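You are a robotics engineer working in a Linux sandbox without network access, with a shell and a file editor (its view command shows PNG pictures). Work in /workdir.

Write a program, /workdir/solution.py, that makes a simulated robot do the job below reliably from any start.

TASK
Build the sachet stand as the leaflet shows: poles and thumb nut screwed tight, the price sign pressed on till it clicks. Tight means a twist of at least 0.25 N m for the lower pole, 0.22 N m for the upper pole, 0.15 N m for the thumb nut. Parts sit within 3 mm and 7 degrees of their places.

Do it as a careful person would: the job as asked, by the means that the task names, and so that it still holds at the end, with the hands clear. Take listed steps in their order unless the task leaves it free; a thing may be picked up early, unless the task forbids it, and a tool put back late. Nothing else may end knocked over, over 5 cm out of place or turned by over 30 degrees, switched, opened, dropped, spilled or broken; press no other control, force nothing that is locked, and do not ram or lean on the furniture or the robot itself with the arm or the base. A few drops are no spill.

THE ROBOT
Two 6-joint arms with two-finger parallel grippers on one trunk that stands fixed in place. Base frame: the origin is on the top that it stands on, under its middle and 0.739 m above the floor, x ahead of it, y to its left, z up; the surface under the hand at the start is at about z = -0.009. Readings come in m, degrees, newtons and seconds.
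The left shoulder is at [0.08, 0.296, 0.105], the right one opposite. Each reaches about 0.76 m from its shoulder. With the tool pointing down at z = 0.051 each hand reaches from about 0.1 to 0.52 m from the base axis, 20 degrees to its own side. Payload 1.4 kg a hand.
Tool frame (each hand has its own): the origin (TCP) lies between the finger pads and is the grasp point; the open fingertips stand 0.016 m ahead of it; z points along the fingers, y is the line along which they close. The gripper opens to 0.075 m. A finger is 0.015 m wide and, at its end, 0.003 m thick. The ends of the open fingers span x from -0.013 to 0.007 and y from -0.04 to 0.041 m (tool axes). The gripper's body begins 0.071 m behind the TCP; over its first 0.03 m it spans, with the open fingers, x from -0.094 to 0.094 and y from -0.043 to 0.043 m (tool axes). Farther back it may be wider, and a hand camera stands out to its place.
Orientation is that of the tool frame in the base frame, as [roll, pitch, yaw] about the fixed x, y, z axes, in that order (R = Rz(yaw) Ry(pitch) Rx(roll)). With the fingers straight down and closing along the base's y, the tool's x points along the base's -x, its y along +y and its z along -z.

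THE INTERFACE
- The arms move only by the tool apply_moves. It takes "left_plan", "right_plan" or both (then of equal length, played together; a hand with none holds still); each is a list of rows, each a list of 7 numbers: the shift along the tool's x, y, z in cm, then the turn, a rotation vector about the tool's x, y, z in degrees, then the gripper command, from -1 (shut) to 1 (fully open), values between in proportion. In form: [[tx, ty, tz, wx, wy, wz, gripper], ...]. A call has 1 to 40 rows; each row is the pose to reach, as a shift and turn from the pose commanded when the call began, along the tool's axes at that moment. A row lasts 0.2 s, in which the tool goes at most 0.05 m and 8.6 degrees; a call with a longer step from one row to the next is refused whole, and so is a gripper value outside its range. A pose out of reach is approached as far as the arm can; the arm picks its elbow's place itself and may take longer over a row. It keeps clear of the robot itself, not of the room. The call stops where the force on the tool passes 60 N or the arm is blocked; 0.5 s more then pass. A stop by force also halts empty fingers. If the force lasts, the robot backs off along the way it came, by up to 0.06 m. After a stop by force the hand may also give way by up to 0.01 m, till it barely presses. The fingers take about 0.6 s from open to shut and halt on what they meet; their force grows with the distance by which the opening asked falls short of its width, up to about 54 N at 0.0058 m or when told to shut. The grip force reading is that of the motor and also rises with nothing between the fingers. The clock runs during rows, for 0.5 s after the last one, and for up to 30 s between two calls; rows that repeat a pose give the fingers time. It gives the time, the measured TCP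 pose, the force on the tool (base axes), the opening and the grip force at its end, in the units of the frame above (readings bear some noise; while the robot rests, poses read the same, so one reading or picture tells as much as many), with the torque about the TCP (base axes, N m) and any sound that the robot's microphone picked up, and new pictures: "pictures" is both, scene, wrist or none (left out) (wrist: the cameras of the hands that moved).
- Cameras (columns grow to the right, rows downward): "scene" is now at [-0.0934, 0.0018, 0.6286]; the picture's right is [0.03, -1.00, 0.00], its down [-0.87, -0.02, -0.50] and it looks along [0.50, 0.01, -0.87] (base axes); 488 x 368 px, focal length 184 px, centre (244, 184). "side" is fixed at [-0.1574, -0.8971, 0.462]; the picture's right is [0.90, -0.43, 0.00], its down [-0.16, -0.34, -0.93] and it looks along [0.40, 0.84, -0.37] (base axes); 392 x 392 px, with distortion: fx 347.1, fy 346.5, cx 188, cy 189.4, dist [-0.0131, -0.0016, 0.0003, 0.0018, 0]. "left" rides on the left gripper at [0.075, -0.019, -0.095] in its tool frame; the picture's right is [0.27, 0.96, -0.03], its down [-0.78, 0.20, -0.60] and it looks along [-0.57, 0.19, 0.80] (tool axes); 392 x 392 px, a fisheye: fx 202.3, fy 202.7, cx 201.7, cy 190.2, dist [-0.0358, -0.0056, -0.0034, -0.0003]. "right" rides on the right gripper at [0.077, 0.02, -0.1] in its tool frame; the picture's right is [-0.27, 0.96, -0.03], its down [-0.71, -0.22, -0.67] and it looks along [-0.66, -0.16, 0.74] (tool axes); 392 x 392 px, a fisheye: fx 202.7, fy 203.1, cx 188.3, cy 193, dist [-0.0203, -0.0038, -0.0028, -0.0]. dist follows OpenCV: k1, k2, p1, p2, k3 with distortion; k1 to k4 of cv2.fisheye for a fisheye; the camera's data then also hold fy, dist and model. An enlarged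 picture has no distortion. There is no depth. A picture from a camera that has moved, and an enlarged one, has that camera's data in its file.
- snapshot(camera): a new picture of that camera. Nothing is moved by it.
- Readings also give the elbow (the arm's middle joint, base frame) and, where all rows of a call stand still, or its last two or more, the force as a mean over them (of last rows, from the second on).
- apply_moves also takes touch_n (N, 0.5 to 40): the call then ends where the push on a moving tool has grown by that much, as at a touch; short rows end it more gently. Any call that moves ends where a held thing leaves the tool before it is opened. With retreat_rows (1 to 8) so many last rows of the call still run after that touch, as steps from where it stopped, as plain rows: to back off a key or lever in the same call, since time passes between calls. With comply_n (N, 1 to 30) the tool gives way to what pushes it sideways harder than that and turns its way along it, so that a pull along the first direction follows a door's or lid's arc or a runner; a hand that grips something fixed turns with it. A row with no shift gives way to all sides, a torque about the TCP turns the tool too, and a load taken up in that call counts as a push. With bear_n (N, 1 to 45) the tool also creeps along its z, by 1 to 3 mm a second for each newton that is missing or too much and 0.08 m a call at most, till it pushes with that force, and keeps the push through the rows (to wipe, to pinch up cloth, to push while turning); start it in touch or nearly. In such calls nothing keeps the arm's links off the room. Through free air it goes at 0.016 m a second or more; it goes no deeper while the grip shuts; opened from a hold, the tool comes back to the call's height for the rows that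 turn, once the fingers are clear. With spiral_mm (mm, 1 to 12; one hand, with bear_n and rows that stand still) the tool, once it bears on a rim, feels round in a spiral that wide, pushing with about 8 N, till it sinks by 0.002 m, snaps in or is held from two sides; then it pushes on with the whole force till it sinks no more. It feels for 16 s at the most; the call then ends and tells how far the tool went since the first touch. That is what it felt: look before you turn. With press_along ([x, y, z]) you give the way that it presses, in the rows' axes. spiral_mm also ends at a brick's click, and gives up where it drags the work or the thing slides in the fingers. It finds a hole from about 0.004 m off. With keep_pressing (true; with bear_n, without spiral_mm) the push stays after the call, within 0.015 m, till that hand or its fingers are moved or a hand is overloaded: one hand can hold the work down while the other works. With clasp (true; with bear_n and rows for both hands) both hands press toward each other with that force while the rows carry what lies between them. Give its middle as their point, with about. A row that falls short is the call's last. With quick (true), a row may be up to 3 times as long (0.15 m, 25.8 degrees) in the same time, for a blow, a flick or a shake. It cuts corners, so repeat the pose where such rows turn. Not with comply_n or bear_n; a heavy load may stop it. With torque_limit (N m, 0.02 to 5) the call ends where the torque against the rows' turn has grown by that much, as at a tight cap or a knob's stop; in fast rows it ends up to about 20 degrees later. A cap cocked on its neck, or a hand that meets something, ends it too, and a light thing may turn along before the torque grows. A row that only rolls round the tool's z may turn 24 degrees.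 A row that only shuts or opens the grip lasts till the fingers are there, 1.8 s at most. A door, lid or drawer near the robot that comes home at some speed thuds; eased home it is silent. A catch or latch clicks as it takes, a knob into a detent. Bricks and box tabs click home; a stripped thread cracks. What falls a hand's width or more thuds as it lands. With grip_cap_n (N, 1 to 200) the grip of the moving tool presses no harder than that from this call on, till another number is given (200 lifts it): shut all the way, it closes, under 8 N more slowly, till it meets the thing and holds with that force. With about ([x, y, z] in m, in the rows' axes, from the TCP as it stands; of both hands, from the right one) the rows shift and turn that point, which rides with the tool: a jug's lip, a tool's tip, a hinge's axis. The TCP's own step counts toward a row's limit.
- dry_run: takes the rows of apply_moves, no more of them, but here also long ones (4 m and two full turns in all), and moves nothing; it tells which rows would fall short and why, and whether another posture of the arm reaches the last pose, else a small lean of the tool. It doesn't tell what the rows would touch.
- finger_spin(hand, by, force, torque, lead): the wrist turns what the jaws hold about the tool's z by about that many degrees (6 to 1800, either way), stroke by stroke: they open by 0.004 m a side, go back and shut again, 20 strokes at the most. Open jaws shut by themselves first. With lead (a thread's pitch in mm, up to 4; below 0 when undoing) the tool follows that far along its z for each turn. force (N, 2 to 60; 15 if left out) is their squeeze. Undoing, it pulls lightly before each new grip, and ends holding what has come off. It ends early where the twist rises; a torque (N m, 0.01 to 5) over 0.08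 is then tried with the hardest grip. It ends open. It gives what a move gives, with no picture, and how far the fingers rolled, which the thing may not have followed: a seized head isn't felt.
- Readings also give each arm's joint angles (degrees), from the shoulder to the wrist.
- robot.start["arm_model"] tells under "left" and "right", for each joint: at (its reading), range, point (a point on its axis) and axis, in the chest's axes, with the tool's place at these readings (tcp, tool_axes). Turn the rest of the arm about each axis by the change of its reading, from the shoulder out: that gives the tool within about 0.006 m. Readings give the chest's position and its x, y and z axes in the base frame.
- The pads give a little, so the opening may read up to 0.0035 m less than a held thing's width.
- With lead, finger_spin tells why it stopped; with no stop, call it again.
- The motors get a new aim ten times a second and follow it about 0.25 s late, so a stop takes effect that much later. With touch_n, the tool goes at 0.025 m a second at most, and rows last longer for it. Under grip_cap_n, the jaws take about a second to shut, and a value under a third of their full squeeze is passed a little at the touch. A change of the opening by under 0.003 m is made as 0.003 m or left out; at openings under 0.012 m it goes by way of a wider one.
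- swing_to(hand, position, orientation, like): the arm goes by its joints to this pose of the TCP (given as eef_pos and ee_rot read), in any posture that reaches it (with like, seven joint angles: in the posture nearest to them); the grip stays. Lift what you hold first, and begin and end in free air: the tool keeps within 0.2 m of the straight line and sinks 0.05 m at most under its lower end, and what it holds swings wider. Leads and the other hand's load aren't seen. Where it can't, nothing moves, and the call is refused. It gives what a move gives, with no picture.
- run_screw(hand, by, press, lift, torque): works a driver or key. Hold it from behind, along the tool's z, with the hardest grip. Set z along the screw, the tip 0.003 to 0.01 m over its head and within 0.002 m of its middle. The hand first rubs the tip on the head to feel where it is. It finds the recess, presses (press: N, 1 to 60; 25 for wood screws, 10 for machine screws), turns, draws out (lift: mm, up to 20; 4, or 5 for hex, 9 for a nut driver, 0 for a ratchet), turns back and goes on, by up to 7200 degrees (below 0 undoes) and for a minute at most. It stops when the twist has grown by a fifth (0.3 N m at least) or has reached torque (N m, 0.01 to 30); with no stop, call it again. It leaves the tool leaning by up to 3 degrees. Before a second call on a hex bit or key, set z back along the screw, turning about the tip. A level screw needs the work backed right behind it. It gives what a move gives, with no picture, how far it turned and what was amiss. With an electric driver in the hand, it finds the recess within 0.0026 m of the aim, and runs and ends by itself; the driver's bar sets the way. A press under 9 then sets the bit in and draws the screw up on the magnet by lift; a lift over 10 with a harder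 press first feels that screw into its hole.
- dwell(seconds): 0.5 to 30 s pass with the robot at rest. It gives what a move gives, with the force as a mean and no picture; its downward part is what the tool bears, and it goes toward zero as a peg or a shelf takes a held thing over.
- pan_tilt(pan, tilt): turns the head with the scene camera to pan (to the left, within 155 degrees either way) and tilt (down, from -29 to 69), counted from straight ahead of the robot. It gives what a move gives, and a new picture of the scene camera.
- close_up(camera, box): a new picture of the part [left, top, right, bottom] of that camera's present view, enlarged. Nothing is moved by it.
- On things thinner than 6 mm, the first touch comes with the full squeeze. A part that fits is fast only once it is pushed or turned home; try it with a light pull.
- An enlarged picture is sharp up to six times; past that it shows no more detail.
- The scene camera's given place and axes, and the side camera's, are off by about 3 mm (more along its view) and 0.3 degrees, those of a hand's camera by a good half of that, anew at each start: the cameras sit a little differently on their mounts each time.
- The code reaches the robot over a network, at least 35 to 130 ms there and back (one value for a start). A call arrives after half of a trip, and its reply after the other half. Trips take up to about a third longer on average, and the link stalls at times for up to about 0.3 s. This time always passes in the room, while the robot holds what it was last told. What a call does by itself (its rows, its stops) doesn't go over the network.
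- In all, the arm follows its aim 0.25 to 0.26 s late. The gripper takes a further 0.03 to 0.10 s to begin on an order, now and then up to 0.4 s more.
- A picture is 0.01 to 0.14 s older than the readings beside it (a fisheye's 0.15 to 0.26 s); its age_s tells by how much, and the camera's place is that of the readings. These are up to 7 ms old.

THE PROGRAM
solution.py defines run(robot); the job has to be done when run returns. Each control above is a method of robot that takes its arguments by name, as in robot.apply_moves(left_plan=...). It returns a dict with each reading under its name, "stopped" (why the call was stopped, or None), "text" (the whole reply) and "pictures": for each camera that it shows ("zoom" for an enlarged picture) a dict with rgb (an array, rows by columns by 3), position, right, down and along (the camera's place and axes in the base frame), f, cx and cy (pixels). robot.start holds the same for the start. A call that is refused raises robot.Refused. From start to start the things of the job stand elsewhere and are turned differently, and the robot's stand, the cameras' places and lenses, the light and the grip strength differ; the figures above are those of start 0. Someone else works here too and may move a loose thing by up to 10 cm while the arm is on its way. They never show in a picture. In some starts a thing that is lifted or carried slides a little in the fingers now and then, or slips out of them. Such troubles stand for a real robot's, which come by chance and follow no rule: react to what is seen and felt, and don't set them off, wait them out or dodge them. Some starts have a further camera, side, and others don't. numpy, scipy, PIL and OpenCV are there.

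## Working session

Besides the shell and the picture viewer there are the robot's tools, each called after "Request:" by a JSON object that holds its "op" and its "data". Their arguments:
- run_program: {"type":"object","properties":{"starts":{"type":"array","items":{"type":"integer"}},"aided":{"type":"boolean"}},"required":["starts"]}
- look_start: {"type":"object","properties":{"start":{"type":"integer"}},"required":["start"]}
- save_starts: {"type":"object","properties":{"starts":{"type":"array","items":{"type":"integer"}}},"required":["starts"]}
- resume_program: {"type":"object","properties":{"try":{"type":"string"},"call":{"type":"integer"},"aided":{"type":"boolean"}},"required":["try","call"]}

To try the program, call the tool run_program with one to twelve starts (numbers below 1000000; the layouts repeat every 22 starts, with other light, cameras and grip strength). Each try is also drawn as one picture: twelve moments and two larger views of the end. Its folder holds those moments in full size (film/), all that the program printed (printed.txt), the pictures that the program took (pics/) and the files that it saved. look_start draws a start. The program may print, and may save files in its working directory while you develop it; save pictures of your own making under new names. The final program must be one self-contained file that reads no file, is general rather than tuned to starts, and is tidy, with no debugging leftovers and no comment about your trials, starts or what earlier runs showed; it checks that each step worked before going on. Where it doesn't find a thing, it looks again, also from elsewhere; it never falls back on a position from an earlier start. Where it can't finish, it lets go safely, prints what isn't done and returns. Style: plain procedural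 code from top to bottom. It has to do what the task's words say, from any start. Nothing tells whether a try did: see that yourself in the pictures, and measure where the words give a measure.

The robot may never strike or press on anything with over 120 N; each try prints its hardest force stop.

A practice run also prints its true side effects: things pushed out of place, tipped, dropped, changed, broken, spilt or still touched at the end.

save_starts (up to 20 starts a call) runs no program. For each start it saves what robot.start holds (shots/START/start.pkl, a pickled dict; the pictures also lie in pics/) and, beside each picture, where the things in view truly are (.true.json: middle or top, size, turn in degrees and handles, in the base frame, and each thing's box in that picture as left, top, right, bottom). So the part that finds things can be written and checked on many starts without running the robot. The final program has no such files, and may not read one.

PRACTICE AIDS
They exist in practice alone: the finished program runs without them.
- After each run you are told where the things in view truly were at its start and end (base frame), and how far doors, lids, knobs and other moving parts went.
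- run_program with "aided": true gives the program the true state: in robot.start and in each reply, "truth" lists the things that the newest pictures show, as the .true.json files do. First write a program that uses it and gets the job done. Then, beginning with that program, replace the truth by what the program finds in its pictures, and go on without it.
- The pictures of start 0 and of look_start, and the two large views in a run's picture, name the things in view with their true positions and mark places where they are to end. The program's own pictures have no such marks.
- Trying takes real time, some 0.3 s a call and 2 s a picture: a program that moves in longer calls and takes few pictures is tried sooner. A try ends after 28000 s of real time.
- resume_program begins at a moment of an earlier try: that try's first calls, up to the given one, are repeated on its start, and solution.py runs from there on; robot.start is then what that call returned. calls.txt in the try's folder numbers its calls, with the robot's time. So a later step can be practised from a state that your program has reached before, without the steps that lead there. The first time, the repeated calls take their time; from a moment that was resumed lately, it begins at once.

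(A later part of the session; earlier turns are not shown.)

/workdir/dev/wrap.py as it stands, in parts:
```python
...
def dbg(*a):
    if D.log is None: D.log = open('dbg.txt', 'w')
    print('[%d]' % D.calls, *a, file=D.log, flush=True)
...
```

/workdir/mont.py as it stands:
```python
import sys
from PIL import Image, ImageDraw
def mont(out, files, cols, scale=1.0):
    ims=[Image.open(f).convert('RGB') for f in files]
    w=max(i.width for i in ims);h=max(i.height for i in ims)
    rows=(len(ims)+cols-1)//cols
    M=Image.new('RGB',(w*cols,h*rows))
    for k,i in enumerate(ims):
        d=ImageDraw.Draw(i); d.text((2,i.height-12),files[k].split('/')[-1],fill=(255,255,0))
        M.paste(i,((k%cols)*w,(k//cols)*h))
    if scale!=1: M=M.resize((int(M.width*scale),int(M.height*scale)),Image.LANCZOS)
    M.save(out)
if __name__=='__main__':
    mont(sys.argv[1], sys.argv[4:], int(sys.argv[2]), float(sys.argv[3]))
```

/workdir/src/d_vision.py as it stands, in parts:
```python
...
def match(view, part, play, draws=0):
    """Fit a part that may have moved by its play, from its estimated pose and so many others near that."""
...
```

Request:
{"op": "run_program", "data": {"starts": [88,89,90,91,92,93,94,95,96,97,98,99], "aided": true}}

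```text
start 88: the program ran to its end; ended at 2393 s after 1191 calls; force stops 0; side effects: none; picture: runs/026_start88/film.png
truly, at the start (base frame, m): stand foot middle [0.367, -0.145, 0.012], turned 101.0 degrees; collar middle [0.339, 0.037, -0.002], turned -59.0 degrees; slotted hub middle [0.352, 0.192, 0.002], turned -12.0 degrees; hook arm middle [0.099, 0.002, 0.004], turned 108.0 degrees; hook arm middle [0.166, -0.24, 0.004], turned -36.0 degrees; hook arm middle [0.249, -0.004, 0.004], turned -110.0 degrees; hook arm middle [0.221, 0.103, 0.004], turned -138.0 degrees; hook arm middle [0.139, -0.024, 0.004], turned -87.0 degrees; hook arm middle [0.466, 0.037, 0.004], turned -115.0 degrees; hub cover middle [0.413, -0.403, -0.005], turned 106.0 degrees; lower pole middle [0.209, -0.133, 0.004], turned -123.0 degrees; upper pole middle [0.492, -0.244, 0.054], turned -118.0 degrees; thumb nut middle [0.262, -0.29, -0.003], turned 159.0 degrees; price sign middle [0.176, -0.353, 0.008], turned 105.0 degrees; rosette middle [0.347, -0.512, 0.0], turned -44.0 degrees; rosette middle [0.428, -0.551, 0.0], turned -125.0 degrees
truly, at the end (base frame, m): stand foot middle [0.363, -0.147, 0.012], turned 90.0 degrees; collar middle [0.363, -0.146, 0.016], turned -104.0 degrees; slotted hub middle [0.363, -0.147, 0.181], turned -129.0 degrees; hook arm middle [0.344, -0.098, 0.186], turned 111.0 degrees; hook arm middle [0.395, -0.106, 0.186], turned 51.0 degrees; hook arm middle [0.33, -0.187, 0.186], turned -129.0 degrees; hook arm middle [0.381, -0.195, 0.186], turned -69.0 degrees; hook arm middle [0.311, -0.139, 0.186], turned 171.0 degrees; hook arm middle [0.414, -0.155, 0.186], turned -9.0 degrees; hub cover middle [0.363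, -0.147, 0.196], turned 148.0 degrees; lower pole middle [0.363, -0.147, 0.065], turned -3.0 degrees; upper pole middle [0.363, -0.147, 0.159], turned 39.0 degrees; thumb nut middle [0.363, -0.147, 0.206], turned -169.0 degrees; price sign middle [0.363, -0.147, 0.229], turned -155.0 degrees; plug-in bulb middle [0.164, -0.479, 0.001], turned -46.0 degrees; plug-in bulb middle [0.213, -0.498, 0.001], turned -106.0 degrees
s sign 63 1; s sign 1137 1; The sachet stand is built.
calls 1191 real s 3265

start 89: the program ran to its end; ended at 2994 s after 1602 calls; force stops 0; side effects: none; picture: runs/026_start89/film.png
truly, at the start (base frame, m): stand foot middle [0.356, -0.074, 0.021], turned -109.0 degrees; collar middle [0.266, -0.25, 0.007], turned 112.0 degrees; slotted hub middle [0.125, -0.102, 0.011], turned -50.0 degrees; hook arm middle [0.185, 0.233, 0.013], turned -139.0 degrees; hook arm middle [0.253, -0.006, 0.013], turned -112.0 degrees; hook arm middle [0.471, -0.119, 0.013], turned -94.0 degrees; hook arm middle [0.419, 0.125, 0.013], turned -54.0 degrees; hook arm middle [0.468, 0.135, 0.013], turned 105.0 degrees; hook arm middle [0.336, 0.178, 0.013], turned -99.0 degrees; hub cover middle [0.35, -0.327, 0.004], turned -42.0 degrees; lower pole middle [0.279, 0.189, 0.012], turned -79.0 degrees; upper pole middle [0.494, -0.227, 0.064], turned -125.0 degrees; thumb nut middle [0.18, 0.108, 0.006], turned 137.0 degrees; price sign middle [0.265, 0.101, 0.016], turned -103.0 degrees; rosette middle [0.423, -0.403, 0.008], turned -97.0 degrees; rosette middle [0.349, -0.422, 0.008], turned -113.0 degrees
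truly, at the end (base frame, m): stand foot middle [0.355, -0.074, 0.021], turned -117.0 degrees; collar middle [0.355, -0.074, 0.025], turned 75.0 degrees; slotted hub middle [0.355, -0.073, 0.193], turned -178.0 degrees; hook arm middle [0.409, -0.071, 0.199], turned 2.0 degrees; hook arm middle [0.302, -0.075, 0.199], turned -178.0 degrees; hook arm middle [0.327, -0.028, 0.199], turned 122.0 degrees; hook arm middle [0.331, -0.121, 0.199], turned -118.0 degrees; hook arm middle [0.38, -0.026, 0.199], turned 62.0 degrees; hook arm middle [0.384, -0.119, 0.199], turned -58.0 degrees; hub cover middle [0.355, -0.074, 0.209], turned -8.0 degrees; lower pole middle [0.355, -0.074, 0.075], turned 81.0 degrees; upper pole middle [0.355, -0.074, 0.172], turned 82.0 degrees; thumb nut middle [0.355, -0.074, 0.22], turned 83.0 degrees; price sign middle [0.355, -0.074, 0.243], turned -128.0 degrees; plug-in bulb middle [0.276, -0.426, 0.008], turned -112.0 degrees; rosette middle [0.349, -0.422, 0.008], turned -113.0 degrees
s upper pole 504 1; s upper pole 537 1; s upper pole 580 1; s upper pole 613 1; s upper pole 647 1; s upper pole 680 1; s upper pole 713 1; The sachet stand is built.
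calls 1602 real s 3913

start 90: the program ran to its end; ended at 2391 s after 1326 calls; force stops 0; side effects: none; picture: runs/026_start90/film.png
truly, at the start (base frame, m): stand foot middle [0.371, 0.047, 0.012], turned -172.0 degrees; collar middle [0.151, 0.058, -0.002], turned 178.0 degrees; slotted hub middle [0.162, -0.141, 0.002], turned 58.0 degrees; hook arm middle [0.354, 0.425, 0.004], turned -123.0 degrees; hook arm middle [0.456, 0.203, 0.004], turned -83.0 degrees; hook arm middle [0.186, 0.465, 0.004], turned 78.0 degrees; hook arm middle [0.088, 0.146, 0.004], turned -147.0 degrees; hook arm middle [0.481, 0.333, 0.004], turned 88.0 degrees; hook arm middle [0.234, 0.256, 0.004], turned 121.0 degrees; hub cover middle [0.348, -0.164, -0.005], turned -125.0 degrees; lower pole middle [0.298, 0.254, 0.004], turned 91.0 degrees; upper pole middle [0.446, -0.1, 0.055], turned -101.0 degrees; thumb nut middle [0.368, 0.271, -0.003], turned 95.0 degrees; price sign middle [0.165, 0.384, 0.008], turned 168.0 degrees; rosette middle [0.329, -0.27, -0.001], turned -77.0 degrees; rosette middle [0.418, -0.366, -0.001], turned -63.0 degrees
truly, at the end (base frame, m): stand foot middle [0.37, 0.048, 0.012], turned 176.0 degrees; collar middle [0.369, 0.048, 0.016], turned -175.0 degrees; slotted hub middle [0.37, 0.048, 0.184], turned 35.0 degrees; hook arm middle [0.365, 0.101, 0.19], turned 95.0 degrees; hook arm middle [0.322, 0.07, 0.19], turned 155.0 degrees; hook arm middle [0.414, 0.079, 0.19], turned 35.0 degrees; hook arm middle [0.375, -0.005, 0.19], turned -85.0 degrees; hook arm middle [0.327, 0.017, 0.19], turned -145.0 degrees; hook arm middle [0.419, 0.026, 0.19], turned -25.0 degrees; hub cover middle [0.37, 0.048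, 0.199], turned -116.0 degrees; lower pole middle [0.37, 0.048, 0.066], turned 17.0 degrees; upper pole middle [0.37, 0.048, 0.162], turned 178.0 degrees; thumb nut middle [0.37, 0.048, 0.21], turned -120.0 degrees; price sign middle [0.37, 0.048, 0.235], turned 173.0 degrees; plug-in bulb middle [0.299, -0.354, -0.001], turned -67.0 degrees; plug-in bulb middle [0.261, -0.303, -0.001], turned -84.0 degrees
s sign 57 1; s hook 727 1; s nut 1007 1; s sign 1141 1; x sign 1205; x sign 1229; x sign 1253; x sign 1277; x sign 1301; x sign 1325; Not done: sign
calls 1326 real s 3242

start 91: the program ran to its end; ended at 2244 s after 1187 calls; force stops 0; side effects: none; picture: runs/026_start91/film.png
truly, at the start (base frame, m): stand foot middle [0.332, 0.036, 0.019], turned -105.0 degrees; collar middle [0.309, -0.144, 0.006], turned 61.0 degrees; slotted hub middle [0.454, 0.003, 0.01], turned -74.0 degrees; hook arm middle [0.481, 0.215, 0.012], turned -41.0 degrees; hook arm middle [0.119, 0.01, 0.012], turned -37.0 degrees; hook arm middle [0.475, 0.152, 0.012], turned -171.0 degrees; hook arm middle [0.509, 0.384, 0.012], turned -112.0 degrees; hook arm middle [0.269, -0.272, 0.012], turned 78.0 degrees; hook arm middle [0.127, 0.279, 0.012], turned 76.0 degrees; hub cover middle [0.18, -0.091, 0.003], turned 179.0 degrees; lower pole middle [0.328, 0.356, 0.011], turned -124.0 degrees; upper pole middle [0.396, -0.136, 0.061], turned -145.0 degrees; thumb nut middle [0.175, 0.056, 0.005], turned -174.0 degrees; price sign middle [0.256, 0.152, 0.015], turned 84.0 degrees; rosette middle [0.405, -0.412, 0.007], turned -71.0 degrees; rosette middle [0.304, -0.375, 0.007], turned -83.0 degrees
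truly, at the end (base frame, m): stand foot middle [0.331, 0.037, 0.019], turned -117.0 degrees; collar middle [0.33, 0.037, 0.023], turned 44.0 degrees; slotted hub middle [0.331, 0.037, 0.188], turned -138.0 degrees; hook arm middle [0.293, 0.002, 0.193], turned -138.0 degrees; hook arm middle [0.37, 0.072, 0.193], turned 42.0 degrees; hook arm middle [0.282, 0.053, 0.193], turned 162.0 degrees; hook arm middle [0.381, 0.021, 0.193], turned -18.0 degrees; hook arm middle [0.342, -0.014, 0.193], turned -78.0 degrees; hook arm middle [0.32, 0.088, 0.193], turned 102.0 degrees; hub cover middle [0.331, 0.037, 0.203], turned -166.0 degrees; lower pole middle [0.331, 0.037, 0.072], turned -8.0 degrees; upper pole middle [0.331, 0.037, 0.167], turned 94.0 degrees; thumb nut middle [0.331, 0.037, 0.214], turned 98.0 degrees; price sign middle [0.331, 0.037, 0.236], turned 146.0 degrees; plug-in bulb middle [0.232, -0.369, 0.007], turned -128.0 degrees; rosette middle [0.304, -0.375, 0.007], turned -83.0 degrees
x 1 592; s hook 874 1; x 6 901; s hook 901 1; s hook 936 1; The sachet stand is built.
calls 1187 real s 3080

start 92: the program ran to its end; ended at 2410 s after 1308 calls; force stops 0; side effects: none; picture: runs/026_start92/film.png
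truly, at the start (base frame, m): stand foot middle [0.419, -0.12, 0.021], turned -100.0 degrees; collar middle [0.379, -0.434, 0.007], turned 12.0 degrees; slotted hub middle [0.204, -0.366, 0.011], turned -137.0 degrees; hook arm middle [0.286, -0.089, 0.013], turned -143.0 degrees; hook arm middle [0.138, 0.137, 0.013], turned -122.0 degrees; hook arm middle [0.209, -0.013, 0.013], turned 45.0 degrees; hook arm middle [0.441, 0.246, 0.013], turned -58.0 degrees; hook arm middle [0.321, 0.022, 0.013], turned 141.0 degrees; hook arm middle [0.51, 0.135, 0.013], turned 81.0 degrees; hub cover middle [0.416, 0.041, 0.004], turned -80.0 degrees; lower pole middle [0.272, -0.259, 0.012], turned 12.0 degrees; upper pole middle [0.365, -0.276, 0.062], turned -97.0 degrees; thumb nut middle [0.177, -0.172, 0.006], turned 108.0 degrees; price sign middle [0.416, 0.133, 0.016], turned 130.0 degrees; rosette middle [0.306, -0.471, 0.008], turned -130.0 degrees; rosette middle [0.413, -0.513, 0.008], turned -77.0 degrees
truly, at the end (base frame, m): stand foot middle [0.418, -0.119, 0.021], turned -113.0 degrees; collar middle [0.418, -0.119, 0.024], turned 35.0 degrees; slotted hub middle [0.418, -0.119, 0.187], turned 116.0 degrees; hook arm middle [0.367, -0.115, 0.193], turned 176.0 degrees; hook arm middle [0.447, -0.076, 0.193], turned 56.0 degrees; hook arm middle [0.441, -0.165, 0.193], turned -64.0 degrees; hook arm middle [0.47, -0.122, 0.193], turned -4.0 degrees; hook arm middle [0.39, -0.162, 0.193], turned -124.0 degrees; hook arm middle [0.395, -0.072, 0.193], turned 116.0 degrees; hub cover middle [0.418, -0.119, 0.202], turned -74.0 degrees; lower pole middle [0.418, -0.119, 0.072], turned -136.0 degrees; upper pole middle [0.418, -0.119, 0.166], turned -60.0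 degrees; thumb nut middle [0.418, -0.119, 0.213], turned 67.0 degrees; price sign middle [0.418, -0.119, 0.236], turned 108.0 degrees; plug-in bulb middle [0.205, -0.442, 0.009], turned -75.0 degrees; plug-in bulb middle [0.242, -0.454, 0.009], turned -75.0 degrees
s hub 62 1; x upper pole 462; s upper pole 462 1; x sign 1187; x sign 1211; x sign 1235; x sign 1259; x sign 1283; x sign 1307; Not done: sign
calls 1308 real s 3339

start 93: the program ran to its end; ended at 2519 s after 1356 calls; force stops 0; side effects: none; picture: runs/026_start93/film.png
truly, at the start (base frame, m): stand foot middle [0.407, 0.215, 0.019], turned -123.0 degrees; collar middle [0.464, 0.496, 0.004], turned 82.0 degrees; slotted hub middle [0.36, 0.56, 0.008], turned -62.0 degrees; hook arm middle [0.242, 0.278, 0.011], turned -126.0 degrees; hook arm middle [0.12, 0.435, 0.011], turned 14.0 degrees; hook arm middle [0.191, 0.483, 0.011], turned 104.0 degrees; hook arm middle [0.273, 0.361, 0.011], turned 160.0 degrees; hook arm middle [0.243, 0.576, 0.011], turned 145.0 degrees; hook arm middle [0.487, 0.411, 0.011], turned -7.0 degrees; hub cover middle [0.24, 0.028, 0.001], turned -170.0 degrees; lower pole middle [0.542, -0.029, 0.01], turned 138.0 degrees; upper pole middle [0.41, 0.03, 0.064], turned -90.0 degrees; thumb nut middle [0.337, 0.014, 0.003], turned -51.0 degrees; price sign middle [0.251, 0.168, 0.014], turned -49.0 degrees; rosette middle [0.416, -0.289, 0.005], turned -75.0 degrees; rosette middle [0.48, -0.256, 0.005], turned -74.0 degrees
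truly, at the end (base frame, m): stand foot middle [0.406, 0.215, 0.019], turned -130.0 degrees; collar middle [0.405, 0.215, 0.023], turned 32.0 degrees; slotted hub middle [0.406, 0.215, 0.2], turned -160.0 degrees; hook arm middle [0.353, 0.196, 0.206], turned -160.0 degrees; hook arm middle [0.416, 0.27, 0.206], turned 80.0 degrees; hook arm middle [0.449, 0.178, 0.206], turned -40.0 degrees; hook arm middle [0.395, 0.159, 0.206], turned -100.0 degrees; hook arm middle [0.459, 0.233, 0.206], turned 20.0 degrees; hook arm middle [0.363, 0.251, 0.206], turned 139.0 degrees; hub cover middle [0.406, 0.215, 0.216], turned -120.0 degrees; lower pole middle [0.406, 0.215, 0.075], turned -57.0 degrees; upper pole middle [0.406, 0.215, 0.177], turned 96.0 degrees; thumb nut middle [0.406, 0.215, 0.228], turned -73.0 degrees; price sign middle [0.406, 0.215, 0.253], turned -74.0 degrees; plug-in bulb middle [0.241, -0.279, 0.005], turned -73.0 degrees; rosette middle [0.313, -0.249, 0.005], turned -68.0 degrees
s hub 57 1; s hook 78 1; s lower pole 159 1; s lower pole 182 1; s hook 911 1; s hook 1010 1; s hook 1069 1; The sachet stand is built.
calls 1356 real s 3358

start 94: the program ran to its end; ended at 2517 s after 1351 calls; force stops 0; side effects: none; picture: runs/026_start94/film.png
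truly, at the start (base frame, m): stand foot middle [0.353, -0.087, 0.013], turned 174.0 degrees; collar middle [0.466, 0.035, -0.001], turned -162.0 degrees; slotted hub middle [0.168, -0.355, 0.003], turned 28.0 degrees; hook arm middle [0.165, 0.036, 0.005], turned 169.0 degrees; hook arm middle [0.204, -0.039, 0.005], turned 69.0 degrees; hook arm middle [0.452, -0.192, 0.005], turned -76.0 degrees; hook arm middle [0.179, 0.149, 0.005], turned 54.0 degrees; hook arm middle [0.324, 0.369, 0.005], turned -85.0 degrees; hook arm middle [0.361, 0.083, 0.005], turned -72.0 degrees; hub cover middle [0.221, -0.208, -0.005], turned 27.0 degrees; lower pole middle [0.437, 0.177, 0.004], turned 137.0 degrees; upper pole middle [0.368, -0.227, 0.059], turned -92.0 degrees; thumb nut middle [0.283, 0.107, -0.003], turned 143.0 degrees; price sign middle [0.517, 0.229, 0.009], turned -167.0 degrees; rosette middle [0.419, -0.432, -0.001], turned -60.0 degrees; rosette middle [0.254, -0.433, -0.001], turned -112.0 degrees
truly, at the end (base frame, m): stand foot middle [0.354, -0.088, 0.013], turned 166.0 degrees; collar middle [0.354, -0.088, 0.018], turned 147.0 degrees; slotted hub middle [0.354, -0.088, 0.195], turned -56.0 degrees; hook arm middle [0.378, -0.038, 0.201], turned 64.0 degrees; hook arm middle [0.298, -0.092, 0.201], turned -176.0 degrees; hook arm middle [0.41, -0.084, 0.201], turned 4.0 degrees; hook arm middle [0.329, -0.139, 0.201], turned -116.0 degrees; hook arm middle [0.322, -0.042, 0.201], turned 124.0 degrees; hook arm middle [0.385, -0.135, 0.201], turned -56.0 degrees; hub cover middle [0.354, -0.088, 0.211], turned 83.0 degrees; lower pole middle [0.354, -0.088, 0.07], turned -177.0 degrees; upper pole middle [0.354, -0.088, 0.172], turned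 -151.0 degrees; thumb nut middle [0.354, -0.088, 0.223], turned -110.0 degrees; price sign middle [0.354, -0.088, 0.247], turned -175.0 degrees; rosette middle [0.255, -0.433, -0.001], turned -112.0 degrees; plug-in bulb middle [0.179, -0.423, 0.0], turned -99.0 degrees
s hub 59 1; s lower pole 158 1; s hook 175 1; s hub 646 1; x cover 1113; s sign 1274 1; The sachet stand is built.
calls 1351 real s 3182

start 95: the program ran to its end; ended at 2340 s after 1211 calls; force stops 0; side effects: none; picture: runs/026_start95/film.png
truly, at the start (base frame, m): stand foot middle [0.359, 0.176, 0.013], turned 102.0 degrees; collar middle [0.422, 0.326, -0.001], turned -143.0 degrees; slotted hub middle [0.203, -0.013, 0.003], turned -167.0 degrees; hook arm middle [0.213, 0.136, 0.005], turned 148.0 degrees; hook arm middle [0.499, -0.07, 0.005], turned -92.0 degrees; hook arm middle [0.371, 0.433, 0.005], turned 83.0 degrees; hook arm middle [0.424, 0.476, 0.005], turned 128.0 degrees; hook arm middle [0.156, 0.222, 0.005], turned 155.0 degrees; hook arm middle [0.087, 0.46, 0.005], turned -22.0 degrees; hub cover middle [0.372, -0.142, -0.004], turned 43.0 degrees; lower pole middle [0.325, 0.306, 0.005], turned -38.0 degrees; upper pole middle [0.44, 0.01, 0.058], turned -50.0 degrees; thumb nut middle [0.371, -0.023, -0.002], turned -79.0 degrees; price sign middle [0.44, 0.576, 0.009], turned 141.0 degrees; rosette middle [0.451, -0.269, 0.0], turned -99.0 degrees; rosette middle [0.408, -0.352, 0.0], turned -146.0 degrees
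truly, at the end (base frame, m): stand foot middle [0.358, 0.176, 0.013], turned 94.0 degrees; collar middle [0.358, 0.176, 0.018], turned 170.0 degrees; slotted hub middle [0.358, 0.176, 0.19], turned -175.0 degrees; hook arm middle [0.389, 0.131, 0.196], turned -55.0 degrees; hook arm middle [0.381, 0.225, 0.196], turned 65.0 degrees; hook arm middle [0.303, 0.171, 0.196], turned -175.0 degrees; hook arm middle [0.413, 0.18, 0.196], turned 5.0 degrees; hook arm middle [0.327, 0.221, 0.196], turned 125.0 degrees; hook arm middle [0.335, 0.126, 0.196], turned -115.0 degrees; hub cover middle [0.358, 0.175, 0.206], turned 80.0 degrees; lower pole middle [0.358, 0.176, 0.068], turned 95.0 degrees; upper pole middle [0.358, 0.176, 0.168], turned 127.0 degrees; thumb nut middle [0.358, 0.176, 0.217], turned -171.0 degrees; price sign middle [0.358, 0.176, 0.241], turned 76.0 degrees; plug-in bulb middle [0.295, -0.304, 0.001], turned -139.0 degrees; plug-in bulb middle [0.224, -0.314, 0.001], turned -46.0 degrees
s lower pole 134 1; s hook 908 1; s hook 966 1; The sachet stand is built.
calls 1211 real s 3013

start 96: the program ran to its end; ended at 2627 s after 1290 calls; force stops 0; side effects: none; picture: runs/026_start96/film.png
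truly, at the start (base frame, m): stand foot middle [0.383, 0.069, 0.018], turned -68.0 degrees; collar middle [0.1, -0.164, 0.004], turned 142.0 degrees; slotted hub middle [0.233, -0.299, 0.008], turned -40.0 degrees; hook arm middle [0.105, 0.033, 0.01], turned -129.0 degrees; hook arm middle [0.195, 0.074, 0.01], turned 163.0 degrees; hook arm middle [0.234, 0.03, 0.01], turned 6.0 degrees; hook arm middle [0.15, 0.188, 0.01], turned -13.0 degrees; hook arm middle [0.16, 0.273, 0.01], turned -149.0 degrees; hook arm middle [0.321, 0.216, 0.01], turned -124.0 degrees; hub cover middle [0.363, -0.294, 0.0], turned 93.0 degrees; lower pole middle [0.249, -0.142, 0.009], turned -152.0 degrees; upper pole middle [0.363, -0.153, 0.063], turned -102.0 degrees; thumb nut middle [0.464, 0.215, 0.003], turned -129.0 degrees; price sign middle [0.276, 0.356, 0.013], turned 178.0 degrees; rosette middle [0.456, -0.359, 0.005], turned -140.0 degrees; rosette middle [0.375, -0.393, 0.005], turned -64.0 degrees
truly, at the end (base frame, m): stand foot middle [0.383, 0.07, 0.018], turned -79.0 degrees; collar middle [0.383, 0.07, 0.022], turned -167.0 degrees; slotted hub middle [0.384, 0.07, 0.196], turned -71.0 degrees; hook arm middle [0.347, 0.029, 0.202], turned -131.0 degrees; hook arm middle [0.366, 0.123, 0.202], turned 109.0 degrees; hook arm middle [0.401, 0.018, 0.202], turned -71.0 degrees; hook arm middle [0.437, 0.059, 0.202], turned -11.0 degrees; hook arm middle [0.42, 0.111, 0.202], turned 49.0 degrees; hook arm middle [0.33, 0.081, 0.202], turned 169.0 degrees; hub cover middle [0.383, 0.07, 0.212], turned -127.0 degrees; lower pole middle [0.383, 0.07, 0.074], turned 53.0 degrees; upper pole middle [0.383, 0.07, 0.174], turned 61.0 degrees; thumb nut middle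 [0.383, 0.07, 0.223], turned 62.0 degrees; price sign middle [0.383, 0.07, 0.247], turned 88.0 degrees; plug-in bulb middle [0.243, -0.36, 0.006], turned -118.0 degrees; plug-in bulb middle [0.313, -0.389, 0.006], turned -49.0 degrees
s hook 656 1; s hook 697 1; The sachet stand is built.
calls 1290 real s 3532

start 97: the program ran to its end; ended at 2489 s after 1311 calls; force stops 0; side effects: none; picture: runs/026_start97/film.png
truly, at the start (base frame, m): stand foot middle [0.338, -0.039, 0.014], turned 92.0 degrees; collar middle [0.108, -0.189, 0.0], turned 176.0 degrees; slotted hub middle [0.234, -0.133, 0.004], turned -2.0 degrees; hook arm middle [0.298, 0.354, 0.006], turned -6.0 degrees; hook arm middle [0.167, -0.038, 0.006], turned -26.0 degrees; hook arm middle [0.23, 0.027, 0.006], turned -85.0 degrees; hook arm middle [0.382, 0.196, 0.006], turned -65.0 degrees; hook arm middle [0.002, -0.167, 0.006], turned -16.0 degrees; hook arm middle [0.209, 0.19, 0.006], turned -69.0 degrees; hub cover middle [0.22, -0.286, -0.002], turned 66.0 degrees; lower pole middle [0.298, 0.24, 0.006], turned -172.0 degrees; upper pole middle [0.324, -0.147, 0.054], turned -101.0 degrees; thumb nut middle [0.169, 0.072, 0.0], turned -88.0 degrees; price sign middle [0.425, 0.253, 0.009], turned -81.0 degrees; rosette middle [0.33, -0.393, 0.002], turned -65.0 degrees; rosette middle [0.343, -0.474, 0.002], turned -77.0 degrees
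truly, at the end (base frame, m): stand foot middle [0.325, -0.039, 0.014], turned 2.0 degrees; collar middle [0.325, -0.039, 0.017], turned -18.0 degrees; slotted hub middle [0.325, -0.039, 0.175], turned -6.0 degrees; hook arm middle [0.275, -0.034, 0.18], turned 174.0 degrees; hook arm middle [0.354, 0.001, 0.18], turned 54.0 degrees; hook arm middle [0.296, -0.08, 0.18], turned -126.0 degrees; hook arm middle [0.346, -0.085, 0.18], turned -66.0 degrees; hook arm middle [0.304, 0.006, 0.18], turned 114.0 degrees; hook arm middle [0.375, -0.044, 0.18], turned -6.0 degrees; hub cover middle [0.325, -0.039, 0.189], turned 174.0 degrees; lower pole middle [0.325, -0.039, 0.064], turned 58.0 degrees; upper pole middle [0.325, -0.039, 0.155], turned -110.0 degrees; thumb nut middle [0.325, -0.039, 0.2], turned 121.0 degrees; price sign middle [0.325, -0.039, 0.223], turned -56.0 degrees; rosette middle [0.33, -0.393, 0.002], turned -65.0 degrees; rosette middle [0.252, -0.454, 0.002], turned -39.0 degrees
x sign 1190; x sign 1214; x sign 1238; x sign 1262; x sign 1286; x sign 1310; Not done: sign
calls 1311 real s 3251

start 98: the program ran to its end; ended at 2890 s after 1422 calls; force stops 0; side effects: none; picture: runs/026_start98/film.png
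truly, at the start (base frame, m): stand foot middle [0.361, -0.006, 0.02], turned -114.0 degrees; collar middle [0.405, 0.236, 0.006], turned -22.0 degrees; slotted hub middle [0.25, -0.225, 0.01], turned 160.0 degrees; hook arm middle [0.447, 0.14, 0.012], turned 150.0 degrees; hook arm middle [0.165, 0.289, 0.012], turned 75.0 degrees; hook arm middle [0.249, 0.062, 0.012], turned 77.0 degrees; hook arm middle [0.34, 0.189, 0.012], turned 32.0 degrees; hook arm middle [0.481, 0.042, 0.012], turned 69.0 degrees; hook arm middle [0.241, 0.184, 0.012], turned -34.0 degrees; hub cover middle [0.138, 0.116, 0.003], turned -60.0 degrees; lower pole middle [0.381, 0.348, 0.011], turned 75.0 degrees; upper pole middle [0.411, -0.149, 0.061], turned -89.0 degrees; thumb nut middle [0.426, -0.266, 0.005], turned 44.0 degrees; price sign middle [0.504, 0.296, 0.015], turned -136.0 degrees; rosette middle [0.409, -0.393, 0.007], turned -72.0 degrees; rosette middle [0.278, -0.308, 0.007], turned -144.0 degrees
truly, at the end (base frame, m): stand foot middle [0.359, -0.002, 0.02], turned -136.0 degrees; collar middle [0.359, -0.002, 0.023], turned -109.0 degrees; slotted hub middle [0.359, -0.002, 0.185], turned 73.0 degrees; hook arm middle [0.309, -0.013, 0.19], turned -167.0 degrees; hook arm middle [0.325, 0.035, 0.19], turned 133.0 degrees; hook arm middle [0.344, -0.051, 0.19], turned -107.0 degrees; hook arm middle [0.409, 0.009, 0.19], turned 13.0 degrees; hook arm middle [0.374, 0.047, 0.19], turned 73.0 degrees; hook arm middle [0.394, -0.04, 0.19], turned -47.0 degrees; hub cover middle [0.359, -0.002, 0.199], turned -109.0 degrees; lower pole middle [0.359, -0.002, 0.071], turned 7.0 degrees; upper pole middle [0.359, -0.002, 0.164], turned -127.0 degrees; thumb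 nut middle [0.359, -0.002, 0.21], turned 11.0 degrees; price sign middle [0.359, -0.002, 0.232], turned 170.0 degrees; rosette middle [0.278, -0.308, 0.007], turned -144.0 degrees; plug-in bulb middle [0.177, -0.38, 0.008], turned -68.0 degrees
s hook 684 1; s hook 747 1; The sachet stand is built.
calls 1422 real s 3747

start 99: the program ran to its end; ended at 2199 s after 1134 calls; force stops 0; side effects: none; picture: runs/026_start99/film.png
truly, at the start (base frame, m): stand foot middle [0.331, 0.045, 0.016], turned -79.0 degrees; collar middle [0.347, 0.255, 0.001], turned -59.0 degrees; slotted hub middle [0.23, 0.322, 0.005], turned 36.0 degrees; hook arm middle [0.171, 0.033, 0.008], turned 122.0 degrees; hook arm middle [0.437, -0.171, 0.008], turned 24.0 degrees; hook arm middle [0.219, 0.107, 0.008], turned -98.0 degrees; hook arm middle [0.373, 0.403, 0.008], turned -66.0 degrees; hook arm middle [0.347, 0.191, 0.008], turned -32.0 degrees; hook arm middle [0.412, 0.249, 0.008], turned 84.0 degrees; hub cover middle [0.326, -0.297, -0.002], turned -41.0 degrees; lower pole middle [0.44, 0.081, 0.007], turned 96.0 degrees; upper pole middle [0.415, -0.029, 0.06], turned -114.0 degrees; thumb nut middle [0.148, -0.245, 0.0], turned -78.0 degrees; price sign middle [0.311, -0.125, 0.011], turned 45.0 degrees; rosette middle [0.411, -0.349, 0.002], turned -99.0 degrees; rosette middle [0.37, -0.402, 0.002], turned -66.0 degrees
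truly, at the end (base frame, m): stand foot middle [0.331, 0.046, 0.016], turned -88.0 degrees; collar middle [0.331, 0.046, 0.02], turned -136.0 degrees; slotted hub middle [0.331, 0.046, 0.195], turned -136.0 degrees; hook arm middle [0.277, 0.062, 0.201], turned 164.0 degrees; hook arm middle [0.318, 0.1, 0.201], turned 104.0 degrees; hook arm middle [0.384, 0.031, 0.201], turned -16.0 degrees; hook arm middle [0.344, -0.007, 0.201], turned -76.0 degrees; hook arm middle [0.291, 0.008, 0.201], turned -136.0 degrees; hook arm middle [0.371, 0.085, 0.201], turned 44.0 degrees; hub cover middle [0.331, 0.046, 0.211], turned -44.0 degrees; lower pole middle [0.331, 0.046, 0.071], turned 150.0 degrees; upper pole middle [0.331, 0.046, 0.172], turned -135.0 degrees; thumb nut middle [0.331, 0.046, 0.222], turned 109.0 degrees; price sign middle [0.331, 0.046, 0.247], turned 9.0 degrees; plug-in bulb middle [0.249, -0.368, 0.002], turned -104.0 degrees; plug-in bulb middle [0.276, -0.437, 0.002], turned -67.0 degrees
s nut 971 1; The sachet stand is built.
calls 1134 real s 3013
```

```bash
cd /workdir; cat > dev/yaw4.py <<'EOF'
import sys,re,glob,ast
w=lambda a:(a+180)%360-180
for d in sorted(glob.glob('runs/%s_*'%sys.argv[1])):
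    rows=[];groups=[];cur=[];pend=None
    for l in open(d+'/dbg.txt'):
        m=re.match(r'\[(\d+)\] YAW (\S+) tool (\S+) (.*)',l)
        if m:
            rows.append((float(m[2]),float(m[3]),dict(ast.literal_eval(m[4]))))
            if pend is not None: cur.append((rows,pend)); rows=[]; pend=None
        elif 'TIGHT' in l: pend=sorted(map(float,l.split('[')[2].split(']')[0].split()))
        elif 'STEP' in l and cur: groups.append(cur); cur=[]
    print(d[-2:],end=' '); l0=None
    for g in groups:
        for r,t in g:
            a,b=r[0][2],r[-1][2]; k=lambda x,y:-w((b[x]-b.get(y,0))-(a[x]-a.get(y,0))) if x in a and x in b else 99
            if l0 is None: l0=a['lower']-a['stand']
            L=-w(b.get('lower',0)-b.get('stand',0)-l0)
            i=groups.index(g)
            print('L%d%s f%d t%d (%d/%d);'%(L,['',' U%d'%k('upper','lower'),' N%d'%k('thumb','upper')][min(i,2)],k('stand',0),-w(r[-1][1]-r[0][1]),100*t[-4],100*t[-1]),end=' ')
        print('\n    ',end='')
    print('\r',end='')
EOF
python dev/yaw4.py 026 | tr -d '\r'
```

```text
88 L7 f0 t18 (53/56); L18 f1 t27 (56/57); L27 f1 t22 (63/69); L33 f0 t22 (63/65); L38 f1 t20 (64/68); L43 f0 t18 (68/73); L45 f1 t21 (67/71); L48 f0 t22 (61/71); 
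    L49 U1 f3 t6 (67/83); 
    L48 N8 f0 t22 (43/51); L49 N0 f0 t2 (60/65); 
    89 L1 f0 t23 (48/57); L5 f1 t31 (51/55); L7 f1 t32 (51/55); L9 f0 t34 (45/56); L10 f1 t34 (45/54); L11 f1 t34 (46/51); L12 f1 t33 (49/56); L14 f0 t35 (43/54); L15 f1 t33 (46/62); L15 f1 t31 (49/56); 
    L16 U14 f0 t21 (55/56); 
    L16 N-1 f0 t22 (44/48); L16 N1 f0 t21 (47/51); 
    90 L6 f0 t6 (67/71); L20 f2 t18 (62/66); L30 f1 t14 (68/71); L37 f2 t12 (72/73); L43 f1 t10 (72/76); L48 f2 t8 (75/76); L52 f2 t9 (74/80); 
    L53 U0 f0 t5 (77/81); 
    L52 N6 f1 t6 (69/91); 
    91 L8 f0 t11 (61/68); L20 f2 t24 (56/66); L28 f1 t25 (60/67); L35 f1 t21 (64/68); L37 f2 t25 (56/65); L41 f1 t23 (65/70); L44 f1 t21 (62/68); 
    L45 U8 f3 t12 (65/70); 
    L44 N-1 f1 t17 (49/53); 
    92 L6 f0 t8 (63/68); L18 f2 t18 (63/67); L29 f2 t15 (67/68); L37 f2 t12 (73/79); L43 f2 t13 (70/76); L47 f2 t11 (73/75); L51 f2 t9 (75/77); 
    L52 U6 f1 t9 (76/92); 
    L53 N0 f0 t1 (72/87); 
    93 L7 f0 t8 (66/67); L18 f1 t20 (65/70); L24 f1 t26 (57/67); L29 f1 t20 (64/68); L33 f1 t22 (64/70); L36 f1 t22 (66/69); L38 f1 t23 (63/68); 
    L39 U-1 f0 t7 (64/77); 
    L38 N12 f1 t12 (61/70); 
    94 L5 f0 t5 (69/74); L18 f1 t17 (66/69); L28 f1 t12 (70/73); L34 f1 t10 (75/78); L40 f1 t8 (74/80); L43 f1 t7 (78/82); L46 f1 t9 (76/81); 
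    L47 U0 f0 t3 (88/97); 
    L46 N6 f1 t6 (64/72); 
    95 L9 f0 t9 (68/71); L18 f1 t18 (63/69); L28 f1 t13 (69/71); L37 f1 t11 (70/75); L43 f2 t9 (77/80); L47 f1 t9 (77/80); L51 f1 t7 (77/79); 
    L52 U5 f1 t7 (78/107); 
    L52 N0 f0 t2 (71/86); 
    96 L5 f0 t20 (48/59); L15 f1 t29 (51/57); L23 f1 t27 (53/61); L27 f2 t27 (56/62); L33 f1 t18 (64/72); L37 f1 t20 (64/67); L38 f1 t27 (55/66); L41 f1 t23 (62/68); L42 f2 t23 (66/72); L43 f1 t24 (57/69); 
    L44 U11 f0 t14 (66/73); 
    L45 N0 f0 t4 (60/66); 
    97 L6 f1 t7 (65/68); L22 f2 t19 (63/66); L33 f2 t16 (65/69); L40 f3 t13 (68/70); L48 f3 t12 (72/77); L53 f3 t11 (75/78); L57 f3 t10 (73/74); 
    L58 U0 f4 t6 (71/76); 
    L58 N0 f0 t3 (66/69); 
    98 L7 f0 t23 (48/52); L17 f3 t30 (52/56); L25 f2 t30 (50/59); L30 f2 t29 (50/59); L33 f2 t31 (52/57); L37 f2 t28 (56/61); L39 f3 t29 (51/56); L41 f2 t28 (54/59); L42 f2 t31 (51/57); L44 f2 t31 (51/56); 
    L44 U4 f1 t11 (62/65); 
    L45 N10 f0 t15 (54/57); 
    99 L5 f1 t6 (65/71); L17 f1 t19 (64/70); L26 f1 t14 (69/73); L32 f1 t16 (66/76); L37 f1 t11 (74/78); L41 f2 t9 (75/80); L45 f1 t11 (74/81); 
    L45 U14 f0 t17 (65/70); 
    L44 N1 f1 t12 (57/65); 
    
```

```bash
cd /workdir && ./dv 026_start90 1180 1229 'mv|PRESS|EDGE|HEIGHT|STEP' 150 | head -60; for s in 88 89 90 91 92 93 94 95 96 97 98 99; do echo $s $(grep -E "heard" runs/026_start$s/dbg.txt | sed -E 's/^(\[[0-9]+\]).*F (\[[^]]*\]).*heard/\1 \2/' | cut -c1-70); done
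```

```text
[1184] EDGE sign 232.7 0 [-.2 0. 227.7 -.1 .1 10.9] 226.38376949683263
[1185] EDGE sign 230 0 [.2 -.4 226.6 -.2 .2 10.9] 225.25462775760994
[1187] PRESS 6 [-.4 .3 224.8 .2 .2 10.9] 223.50355548590338
[1188] PRESS 10 [-1.2 .1 223.7 .3 .1 10.9] 222.37423015087617
[1189] PRESS 14 [-2.7 .7 221.9 .7 -.2 10.8] 220.62002028240585
[1190] PRESS 18 [-3.2 .9 220.9 .9 -.2 10.9] 219.57410383375853
[1191] PRESS 22 [-3.6 .7 216. 1.7 -.7 10.8] 214.70907180192276
[1192] PRESS 26 [-4.9 .9 213.9 2.1 -.9 10.7] 212.61119061326818
[1193] PRESS 30 [-5.4 1.3 212.6 2.3 -.9 10.6] 211.35112871263837
[1194] PRESS 34 [-6.2 1.4 211.7 2.5 -1. 10.6] 210.4960709628154
[1203] HEIGHT sign True 2.1621248075262827
[1205] STEP sign False
[1211] PRESS 6 [.3 .1 226.1 -.3 .2 10.6] 224.75677233832775
[1212] PRESS 10 [.3 .1 226.1 -.3 .2 10.6] 224.75677233832775
[1213] PRESS 14 [.3 .1 226.1 -.3 .2 10.6] 224.75677233832775
[1214] PRESS 18 [.3 .1 226.1 -.3 .2 10.6] 224.75677233832775
[1215] PRESS 22 [.3 .1 226.1 -.3 .2 10.6] 224.75677233832775
[1216] PRESS 26 [.3 .1 226.1 -.3 .2 10.6] 224.75677233832775
[1217] PRESS 30 [.3 .1 226.1 -.3 .2 10.6] 224.75677233832775
[1218] PRESS 34 [.3 .1 226.1 -.3 .2 10.6] 224.75677233832775
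[1227] HEIGHT sign True 1.8950690996611854
[1229] STEP sign False
88 [1183] [2.8, 0.1, 9.8]: snap
89 [785] [0.5, -0.1, 0.6]: thud [1594] [0.7, -1.2, 11.6]: snap
90 [1140] [0.5, -1.4, 1.7]: thud stopped in row 36 (left hand): the held
91 [1179] [-1.3, 1.8, 12.5]: snap
92
93 [1348] [-0.5, 0.7, 16.3]: snap
94 [1343] [-0.5, -0.4, 15.8]: snap
95 [1203] [-1.2, -0.3, 13.3]: snap
96 [1281] [0.0, -0.7, 3.2]: snap stops so far: 1 stopped in row 4 (left h
97
98 [1414] [-0.5, 0.0, 26.8]: snap
99 [1126] [0.2, -2.2, 12.8]: snap
```

```bash
cd /workdir && for s in 90 92 97 98 94 96; do echo "== $s"; n=$(grep -m1 PRESS runs/026_start$s/dbg.txt | tr -d '[]' | cut -d' ' -f1); ./dv 026_start$s $((n-3)) $((n+8)) 'apply' 130 | cut -d' ' -f1,7-; done; ./dv 026_start90 1208 1220 apply 130| cut -d' ' -f1,7-
```

```text
== 90
[1184] [.3634,.0399,.2574] F [1.5,-.9,.7] M [-.04,.03,-.03] w .0435 55.1
[1185] [.3637,.0395,.2563] F [1.7,-1.4,3.3] M [.06,.02,.0] w .0435 55.9
[1186] [.3641,.0396,.2551] F [-.1,1.0,3.5] M [.06,.07,-.04] w .0435 55.0
[1187] [.3632,.0402,.2543] F [.5,.7,4.8] M [.05,-.02,-.01] w .0435 55.1
[1188] [.3622,.0396,.2531] F [.1,.3,8.3] M [.0,.0,.01] w .0435 55.1
[1189] [.3605,.0399,.2511] F [-1.4,1.0,11.9] M [.0,-.01,.01] w .0435 54.8
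[1190] [.3601,.0401,.25] F [-1.1,.9,14.6] M [-.01,-.06,.0] w .0435 54.8
[1191] [.3602,.0395,.2443] F [-.6,.1,18.4] M [-.04,-.09,.01] w .0435 55.0
[1192] [.3589,.0394,.2421] F [.6,.1,21.2] M [-.05,-.1,.0] w .0435 55.4
[1193] [.3589,.0401,.2408] F [-1.1,.4,24.6] M [-.09,-.17,-.04] w .0435 55.0
[1194] [.3581,.0401,.2399] F [-1.0,.4,28.1] M [-.1,-.13,.0] w .0435 54.9
[1195] [.3618,.0403,.2532] F [.2,-.5,4.9] M [.05,-.06,.01] w .0435 54.7 stops so far: 1 stopped in row 4 (left ha
== 92
[1166] [.4146,-.1258,.2367] F [1.8,.3,1.3] M [-.05,.02,-.03] w .0418 56.8
[1167] [.4161,-.1279,.2332] F [2.3,1.4,1.6] M [.0,.0,.03] w .0418 56.1
[1168] [.4151,-.1257,.2318] F [2.2,.8,2.8] M [-.04,.05,-.01] w .0418 56.0
[1169] [.4154,-.1267,.2309] F [-.5,.5,4.6] M [.08,-.14,.0] w .0418 56.3
[1170] [.4147,-.1272,.2304] F [.8,.6,8.2] M [.08,-.13,-.03] w .0418 56.4
[1171] [.4133,-.1275,.229] F [.0,.3,13.3] M [.1,-.18,.0] w .0418 56.9
[1172] [.413,-.1277,.2286] F [-.4,-.3,15.1] M [.14,-.24,-.03] w .0418 57.2
[1173] [.4131,-.1279,.2227] F [.0,-.6,18.8] M [.13,-.33,.02] w .0418 57.0
[1174] [.4127,-.1284,.2221] F [.9,-.2,22.6] M [.14,-.38,-.01] w .0418 56.9
[1175] [.4123,-.129,.2212] F [1.8,.1,27.8] M [.14,-.39,-.02] w .0418 56.8
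[1176] [.4123,-.1293,.2206] F [1.6,.0,31.1] M [.13,-.46,.0] w .0418 56.5
[1177] [.4132,-.1269,.2289] F [-.5,.3,4.0] M [.05,-.07,-.01] w .0418 56.4 stops so far: 1 stopped in row 4 (right
== 97
[1169] [.3221,-.0369,.2388] F [1.1,1.5,2.1] M [-.02,.02,.03] w .04 49.9
[1170] [.323,-.0378,.2384] F [1.0,.2,1.3] M [-.03,.02,.04] w .04 49.8
[1171] [.3229,-.0379,.2382] F [1.1,-.5,2.8] M [-.04,.04,.07] w .04 49.9
[1172] [.3221,-.0383,.2366] F [-.7,-.3,4.3] M [.05,.04,-.01] w .04 49.6
[1173] [.3216,-.0386,.2356] F [-.7,-.4,7.4] M [.07,.02,.0] w .04 49.9
[1174] [.3201,-.0391,.2343] F [-.9,-1.1,12.0] M [.1,-.01,.03] w .04 50.6
[1175] [.32,-.0385,.2316] F [.0,-.1,15.8] M [.12,-.06,.0] w .04 50.0
[1176] [.3195,-.039,.2274] F [.2,-.4,17.6] M [.19,-.03,.0] w .04 50.1
[1177] [.3192,-.0395,.2263] F [-.8,-1.0,21.2] M [.17,-.09,.02] w .04 50.3
[1178] [.3185,-.0393,.2253] F [-.2,-.1,24.8] M [.21,-.13,.01] w .04 50.2
[1179] [.3178,-.0393,.2247] F [.3,-2.0,29.2] M [.25,-.17,.04] w .04 49.9
[1180] [.3205,-.0393,.2336] F [.0,-.1,3.9] M [.04,.0,.02] w .04 49.9 stops so far: 1 stopped in row 4 (right hand
== 98
[1405] [.3578,-.0081,.2448] F [1.1,1.9,2.5] M [-.07,.0,.01] w .0411 54.2
[1406] [.357,-.0073,.2425] F [2.0,1.1,1.8] M [-.03,.02,.03] w .0411 54.0
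[1407] [.3569,-.0065,.2422] F [1.9,.9,2.5] M [-.04,.03,.04] w .0411 53.3
[1408] [.3567,-.0074,.2404] F [-.2,-.1,4.5] M [-.04,-.06,.05] w .0411 53.1
[1409] [.3564,-.008,.2395] F [-.7,-.9,8.6] M [-.04,-.1,.0] w .0411 53.5
[1410] [.3554,-.0088,.2379] F [.1,-.3,12.9] M [-.02,-.09,.0] w .0411 53.9
[1411] [.3554,-.0093,.237] F [-.8,.8,16.2] M [-.03,-.12,.01] w .0411 54.1
[1412] [.3552,-.0095,.2309] F [-.3,-.9,19.0] M [.05,-.17,.01] w .0411 53.9
[1413] [.3545,-.0088,.2294] F [-.7,-.7,21.9] M [.08,-.18,.0] w .0411 53.6
[1414] [.3549,-.0096,.2278] F [-.5,.0,26.8] M [.06,-.24,.04] w .0411 54.0 heard: snap
[1415] [.3571,-.0074,.2407] F [-.6,.1,1.9] M [-.13,-.03,.04] w .0411 53.2
[1416] [.3576,-.0079,.2408] F [-.5,-.6,2.1] M [-.1,-.07,-.01] w .0411 53.1
== 94
[1337] [.3546,-.0897,.2589] F [1.8,.3,2.2] M [-.02,.02,.02] w .0454 59.7
[1338] [.3539,-.0892,.2565] F [1.8,1.1,.6] M [-.07,.0,.01] w .0454 60.2
[1339] [.3543,-.0895,.2559] F [.2,-.6,2.1] M [-.03,.02,.05] w .0454 59.8
[1340] [.3538,-.0898,.2551] F [1.6,.5,4.9] M [.0,-.06,-.01] w .0454 59.4
[1341] [.3536,-.0902,.2544] F [.4,1.1,9.6] M [.06,-.08,.02] w .0454 59.8
[1342] [.3526,-.0912,.2532] F [.0,.7,12.1] M [.01,-.1,-.03] w .0454 59.3
[1343] [.3531,-.0916,.2508] F [-.5,-.4,15.8] M [.16,-.1,.04] w .0454 59.7 heard: snap
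[1344] [.3548,-.0902,.2551] F [-.6,-1.7,1.6] M [.07,.04,.03] w .0454 59.6
[1345] [.3548,-.0903,.2551] F [-1.4,-.1,1.0] M [.11,.07,.07] w .0454 60.0
[1346] [.3548,-.0903,.2551] F [.1,-.6,.0] M [-.01,.01,.01] w .0515 .1
[1347] [.3549,-.0903,.2551] F [.5,-.4,-.4] M [-.01,.0,-.01] w .0655 .0
[1348] [.3326,-.1076,.2885] F [-.1,-.9,-1.3] M [.05,-.06,-.01] w .0655 .1
== 96
[1270] [.3789,.0702,.2619] F [2.5,-.5,1.5] M [.05,.03,.04] w .0445 51.9
[1271] [.3786,.0702,.2597] F [1.9,-.5,2.9] M [.0,.0,.02] w .0445 52.1
[1272] [.3786,.0702,.2595] F [1.7,-.2,2.6] M [.05,.02,-.01] w .0445 51.8
[1273] [.3783,.071,.2577] F [-.1,.9,5.1] M [.0,-.07,.0] w .0445 51.9
[1274] [.3778,.0711,.2566] F [-.1,1.7,8.2] M [-.07,-.09,.03] w .0445 51.4
[1275] [.3767,.072,.2551] F [-.9,.9,11.1] M [-.07,-.07,-.02] w .0445 52.0
[1276] [.3761,.0719,.2542] F [-1.2,1.2,14.3] M [-.07,-.1,-.01] w .0445 51.9
[1277] [.3763,.0714,.2483] F [.6,-.2,18.0] M [-.11,-.16,-.01] w .0445 51.9
[1278] [.3757,.0721,.247] F [-.8,-.2,20.4] M [-.12,-.28,.03] w .0445 51.6
[1279] [.3754,.0726,.2459] F [-.3,.7,24.4] M [-.13,-.29,.05] w .0445 51.8
[1280] [.3753,.0729,.245] F [-.3,-.3,26.7] M [-.21,-.28,.03] w .0445 51.7
[1281] [.3775,.0715,.2558] F [.0,-.7,3.2] M [-.1,-.26,-.02] w .0445 51.5 heard: snap stops so far: 1 stopped in r
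[1209] [.3638,.0404,.2547] F [.5,.2,1.2] M [.04,.02,.03] w .0625 .2 stops so far: 1
[1210] [.3638,.04,.2546] F [.3,.6,-.1] M [.02,.02,.02] w .0435 55.3 stops so far: 1
[1211] [.3627,.0398,.2536] F [1.1,-.7,5.6] M [.01,.0,-.01] w .0435 54.8 stops so far: 1
[1212] [.3622,.0402,.2524] F [.6,-.2,9.3] M [-.02,-.05,-.01] w .0435 55.1 stops so far: 1
[1213] [.3605,.0404,.2506] F [.9,-.2,11.7] M [-.03,-.06,-.02] w .0435 55.0 stops so far: 1
[1214] [.3604,.0411,.2494] F [-.1,.2,15.1] M [-.02,-.08,-.03] w .0435 55.2 stops so far: 1
[1215] [.3598,.0403,.2432] F [.1,.9,19.8] M [-.07,-.1,-.01] w .0435 54.8 stops so far: 1
[1216] [.3592,.0401,.2413] F [-.7,.0,22.3] M [-.06,-.09,-.02] w .0435 55.5 stops so far: 1
[1217] [.3586,.0401,.2405] F [.2,-.8,24.6] M [-.11,-.16,.03] w .0435 55.1 stops so far: 1
[1218] [.3577,.0398,.2395] F [-.4,.4,27.3] M [-.13,-.13,.01] w .0435 54.9 stops so far: 1
[1219] [.3615,.04,.2526] F [.3,-.9,4.8] M [.06,-.03,.02] w .0435 54.9 stops so far: 2 stopped in row 4 (left hand
```

```bash
cd /workdir && shopt -s nullglob && python mont.py tmp/a.png 4 0.9 runs/026_start90/fit_1{181,182,183,200,201}*.jpg runs/026_start92/fit_11{65,82,83}*.jpg runs/026_start97/fit_11{68,85,86}*.jpg runs/026_start99/fit_113[01]*.jpg
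```

```text
(no output)
```

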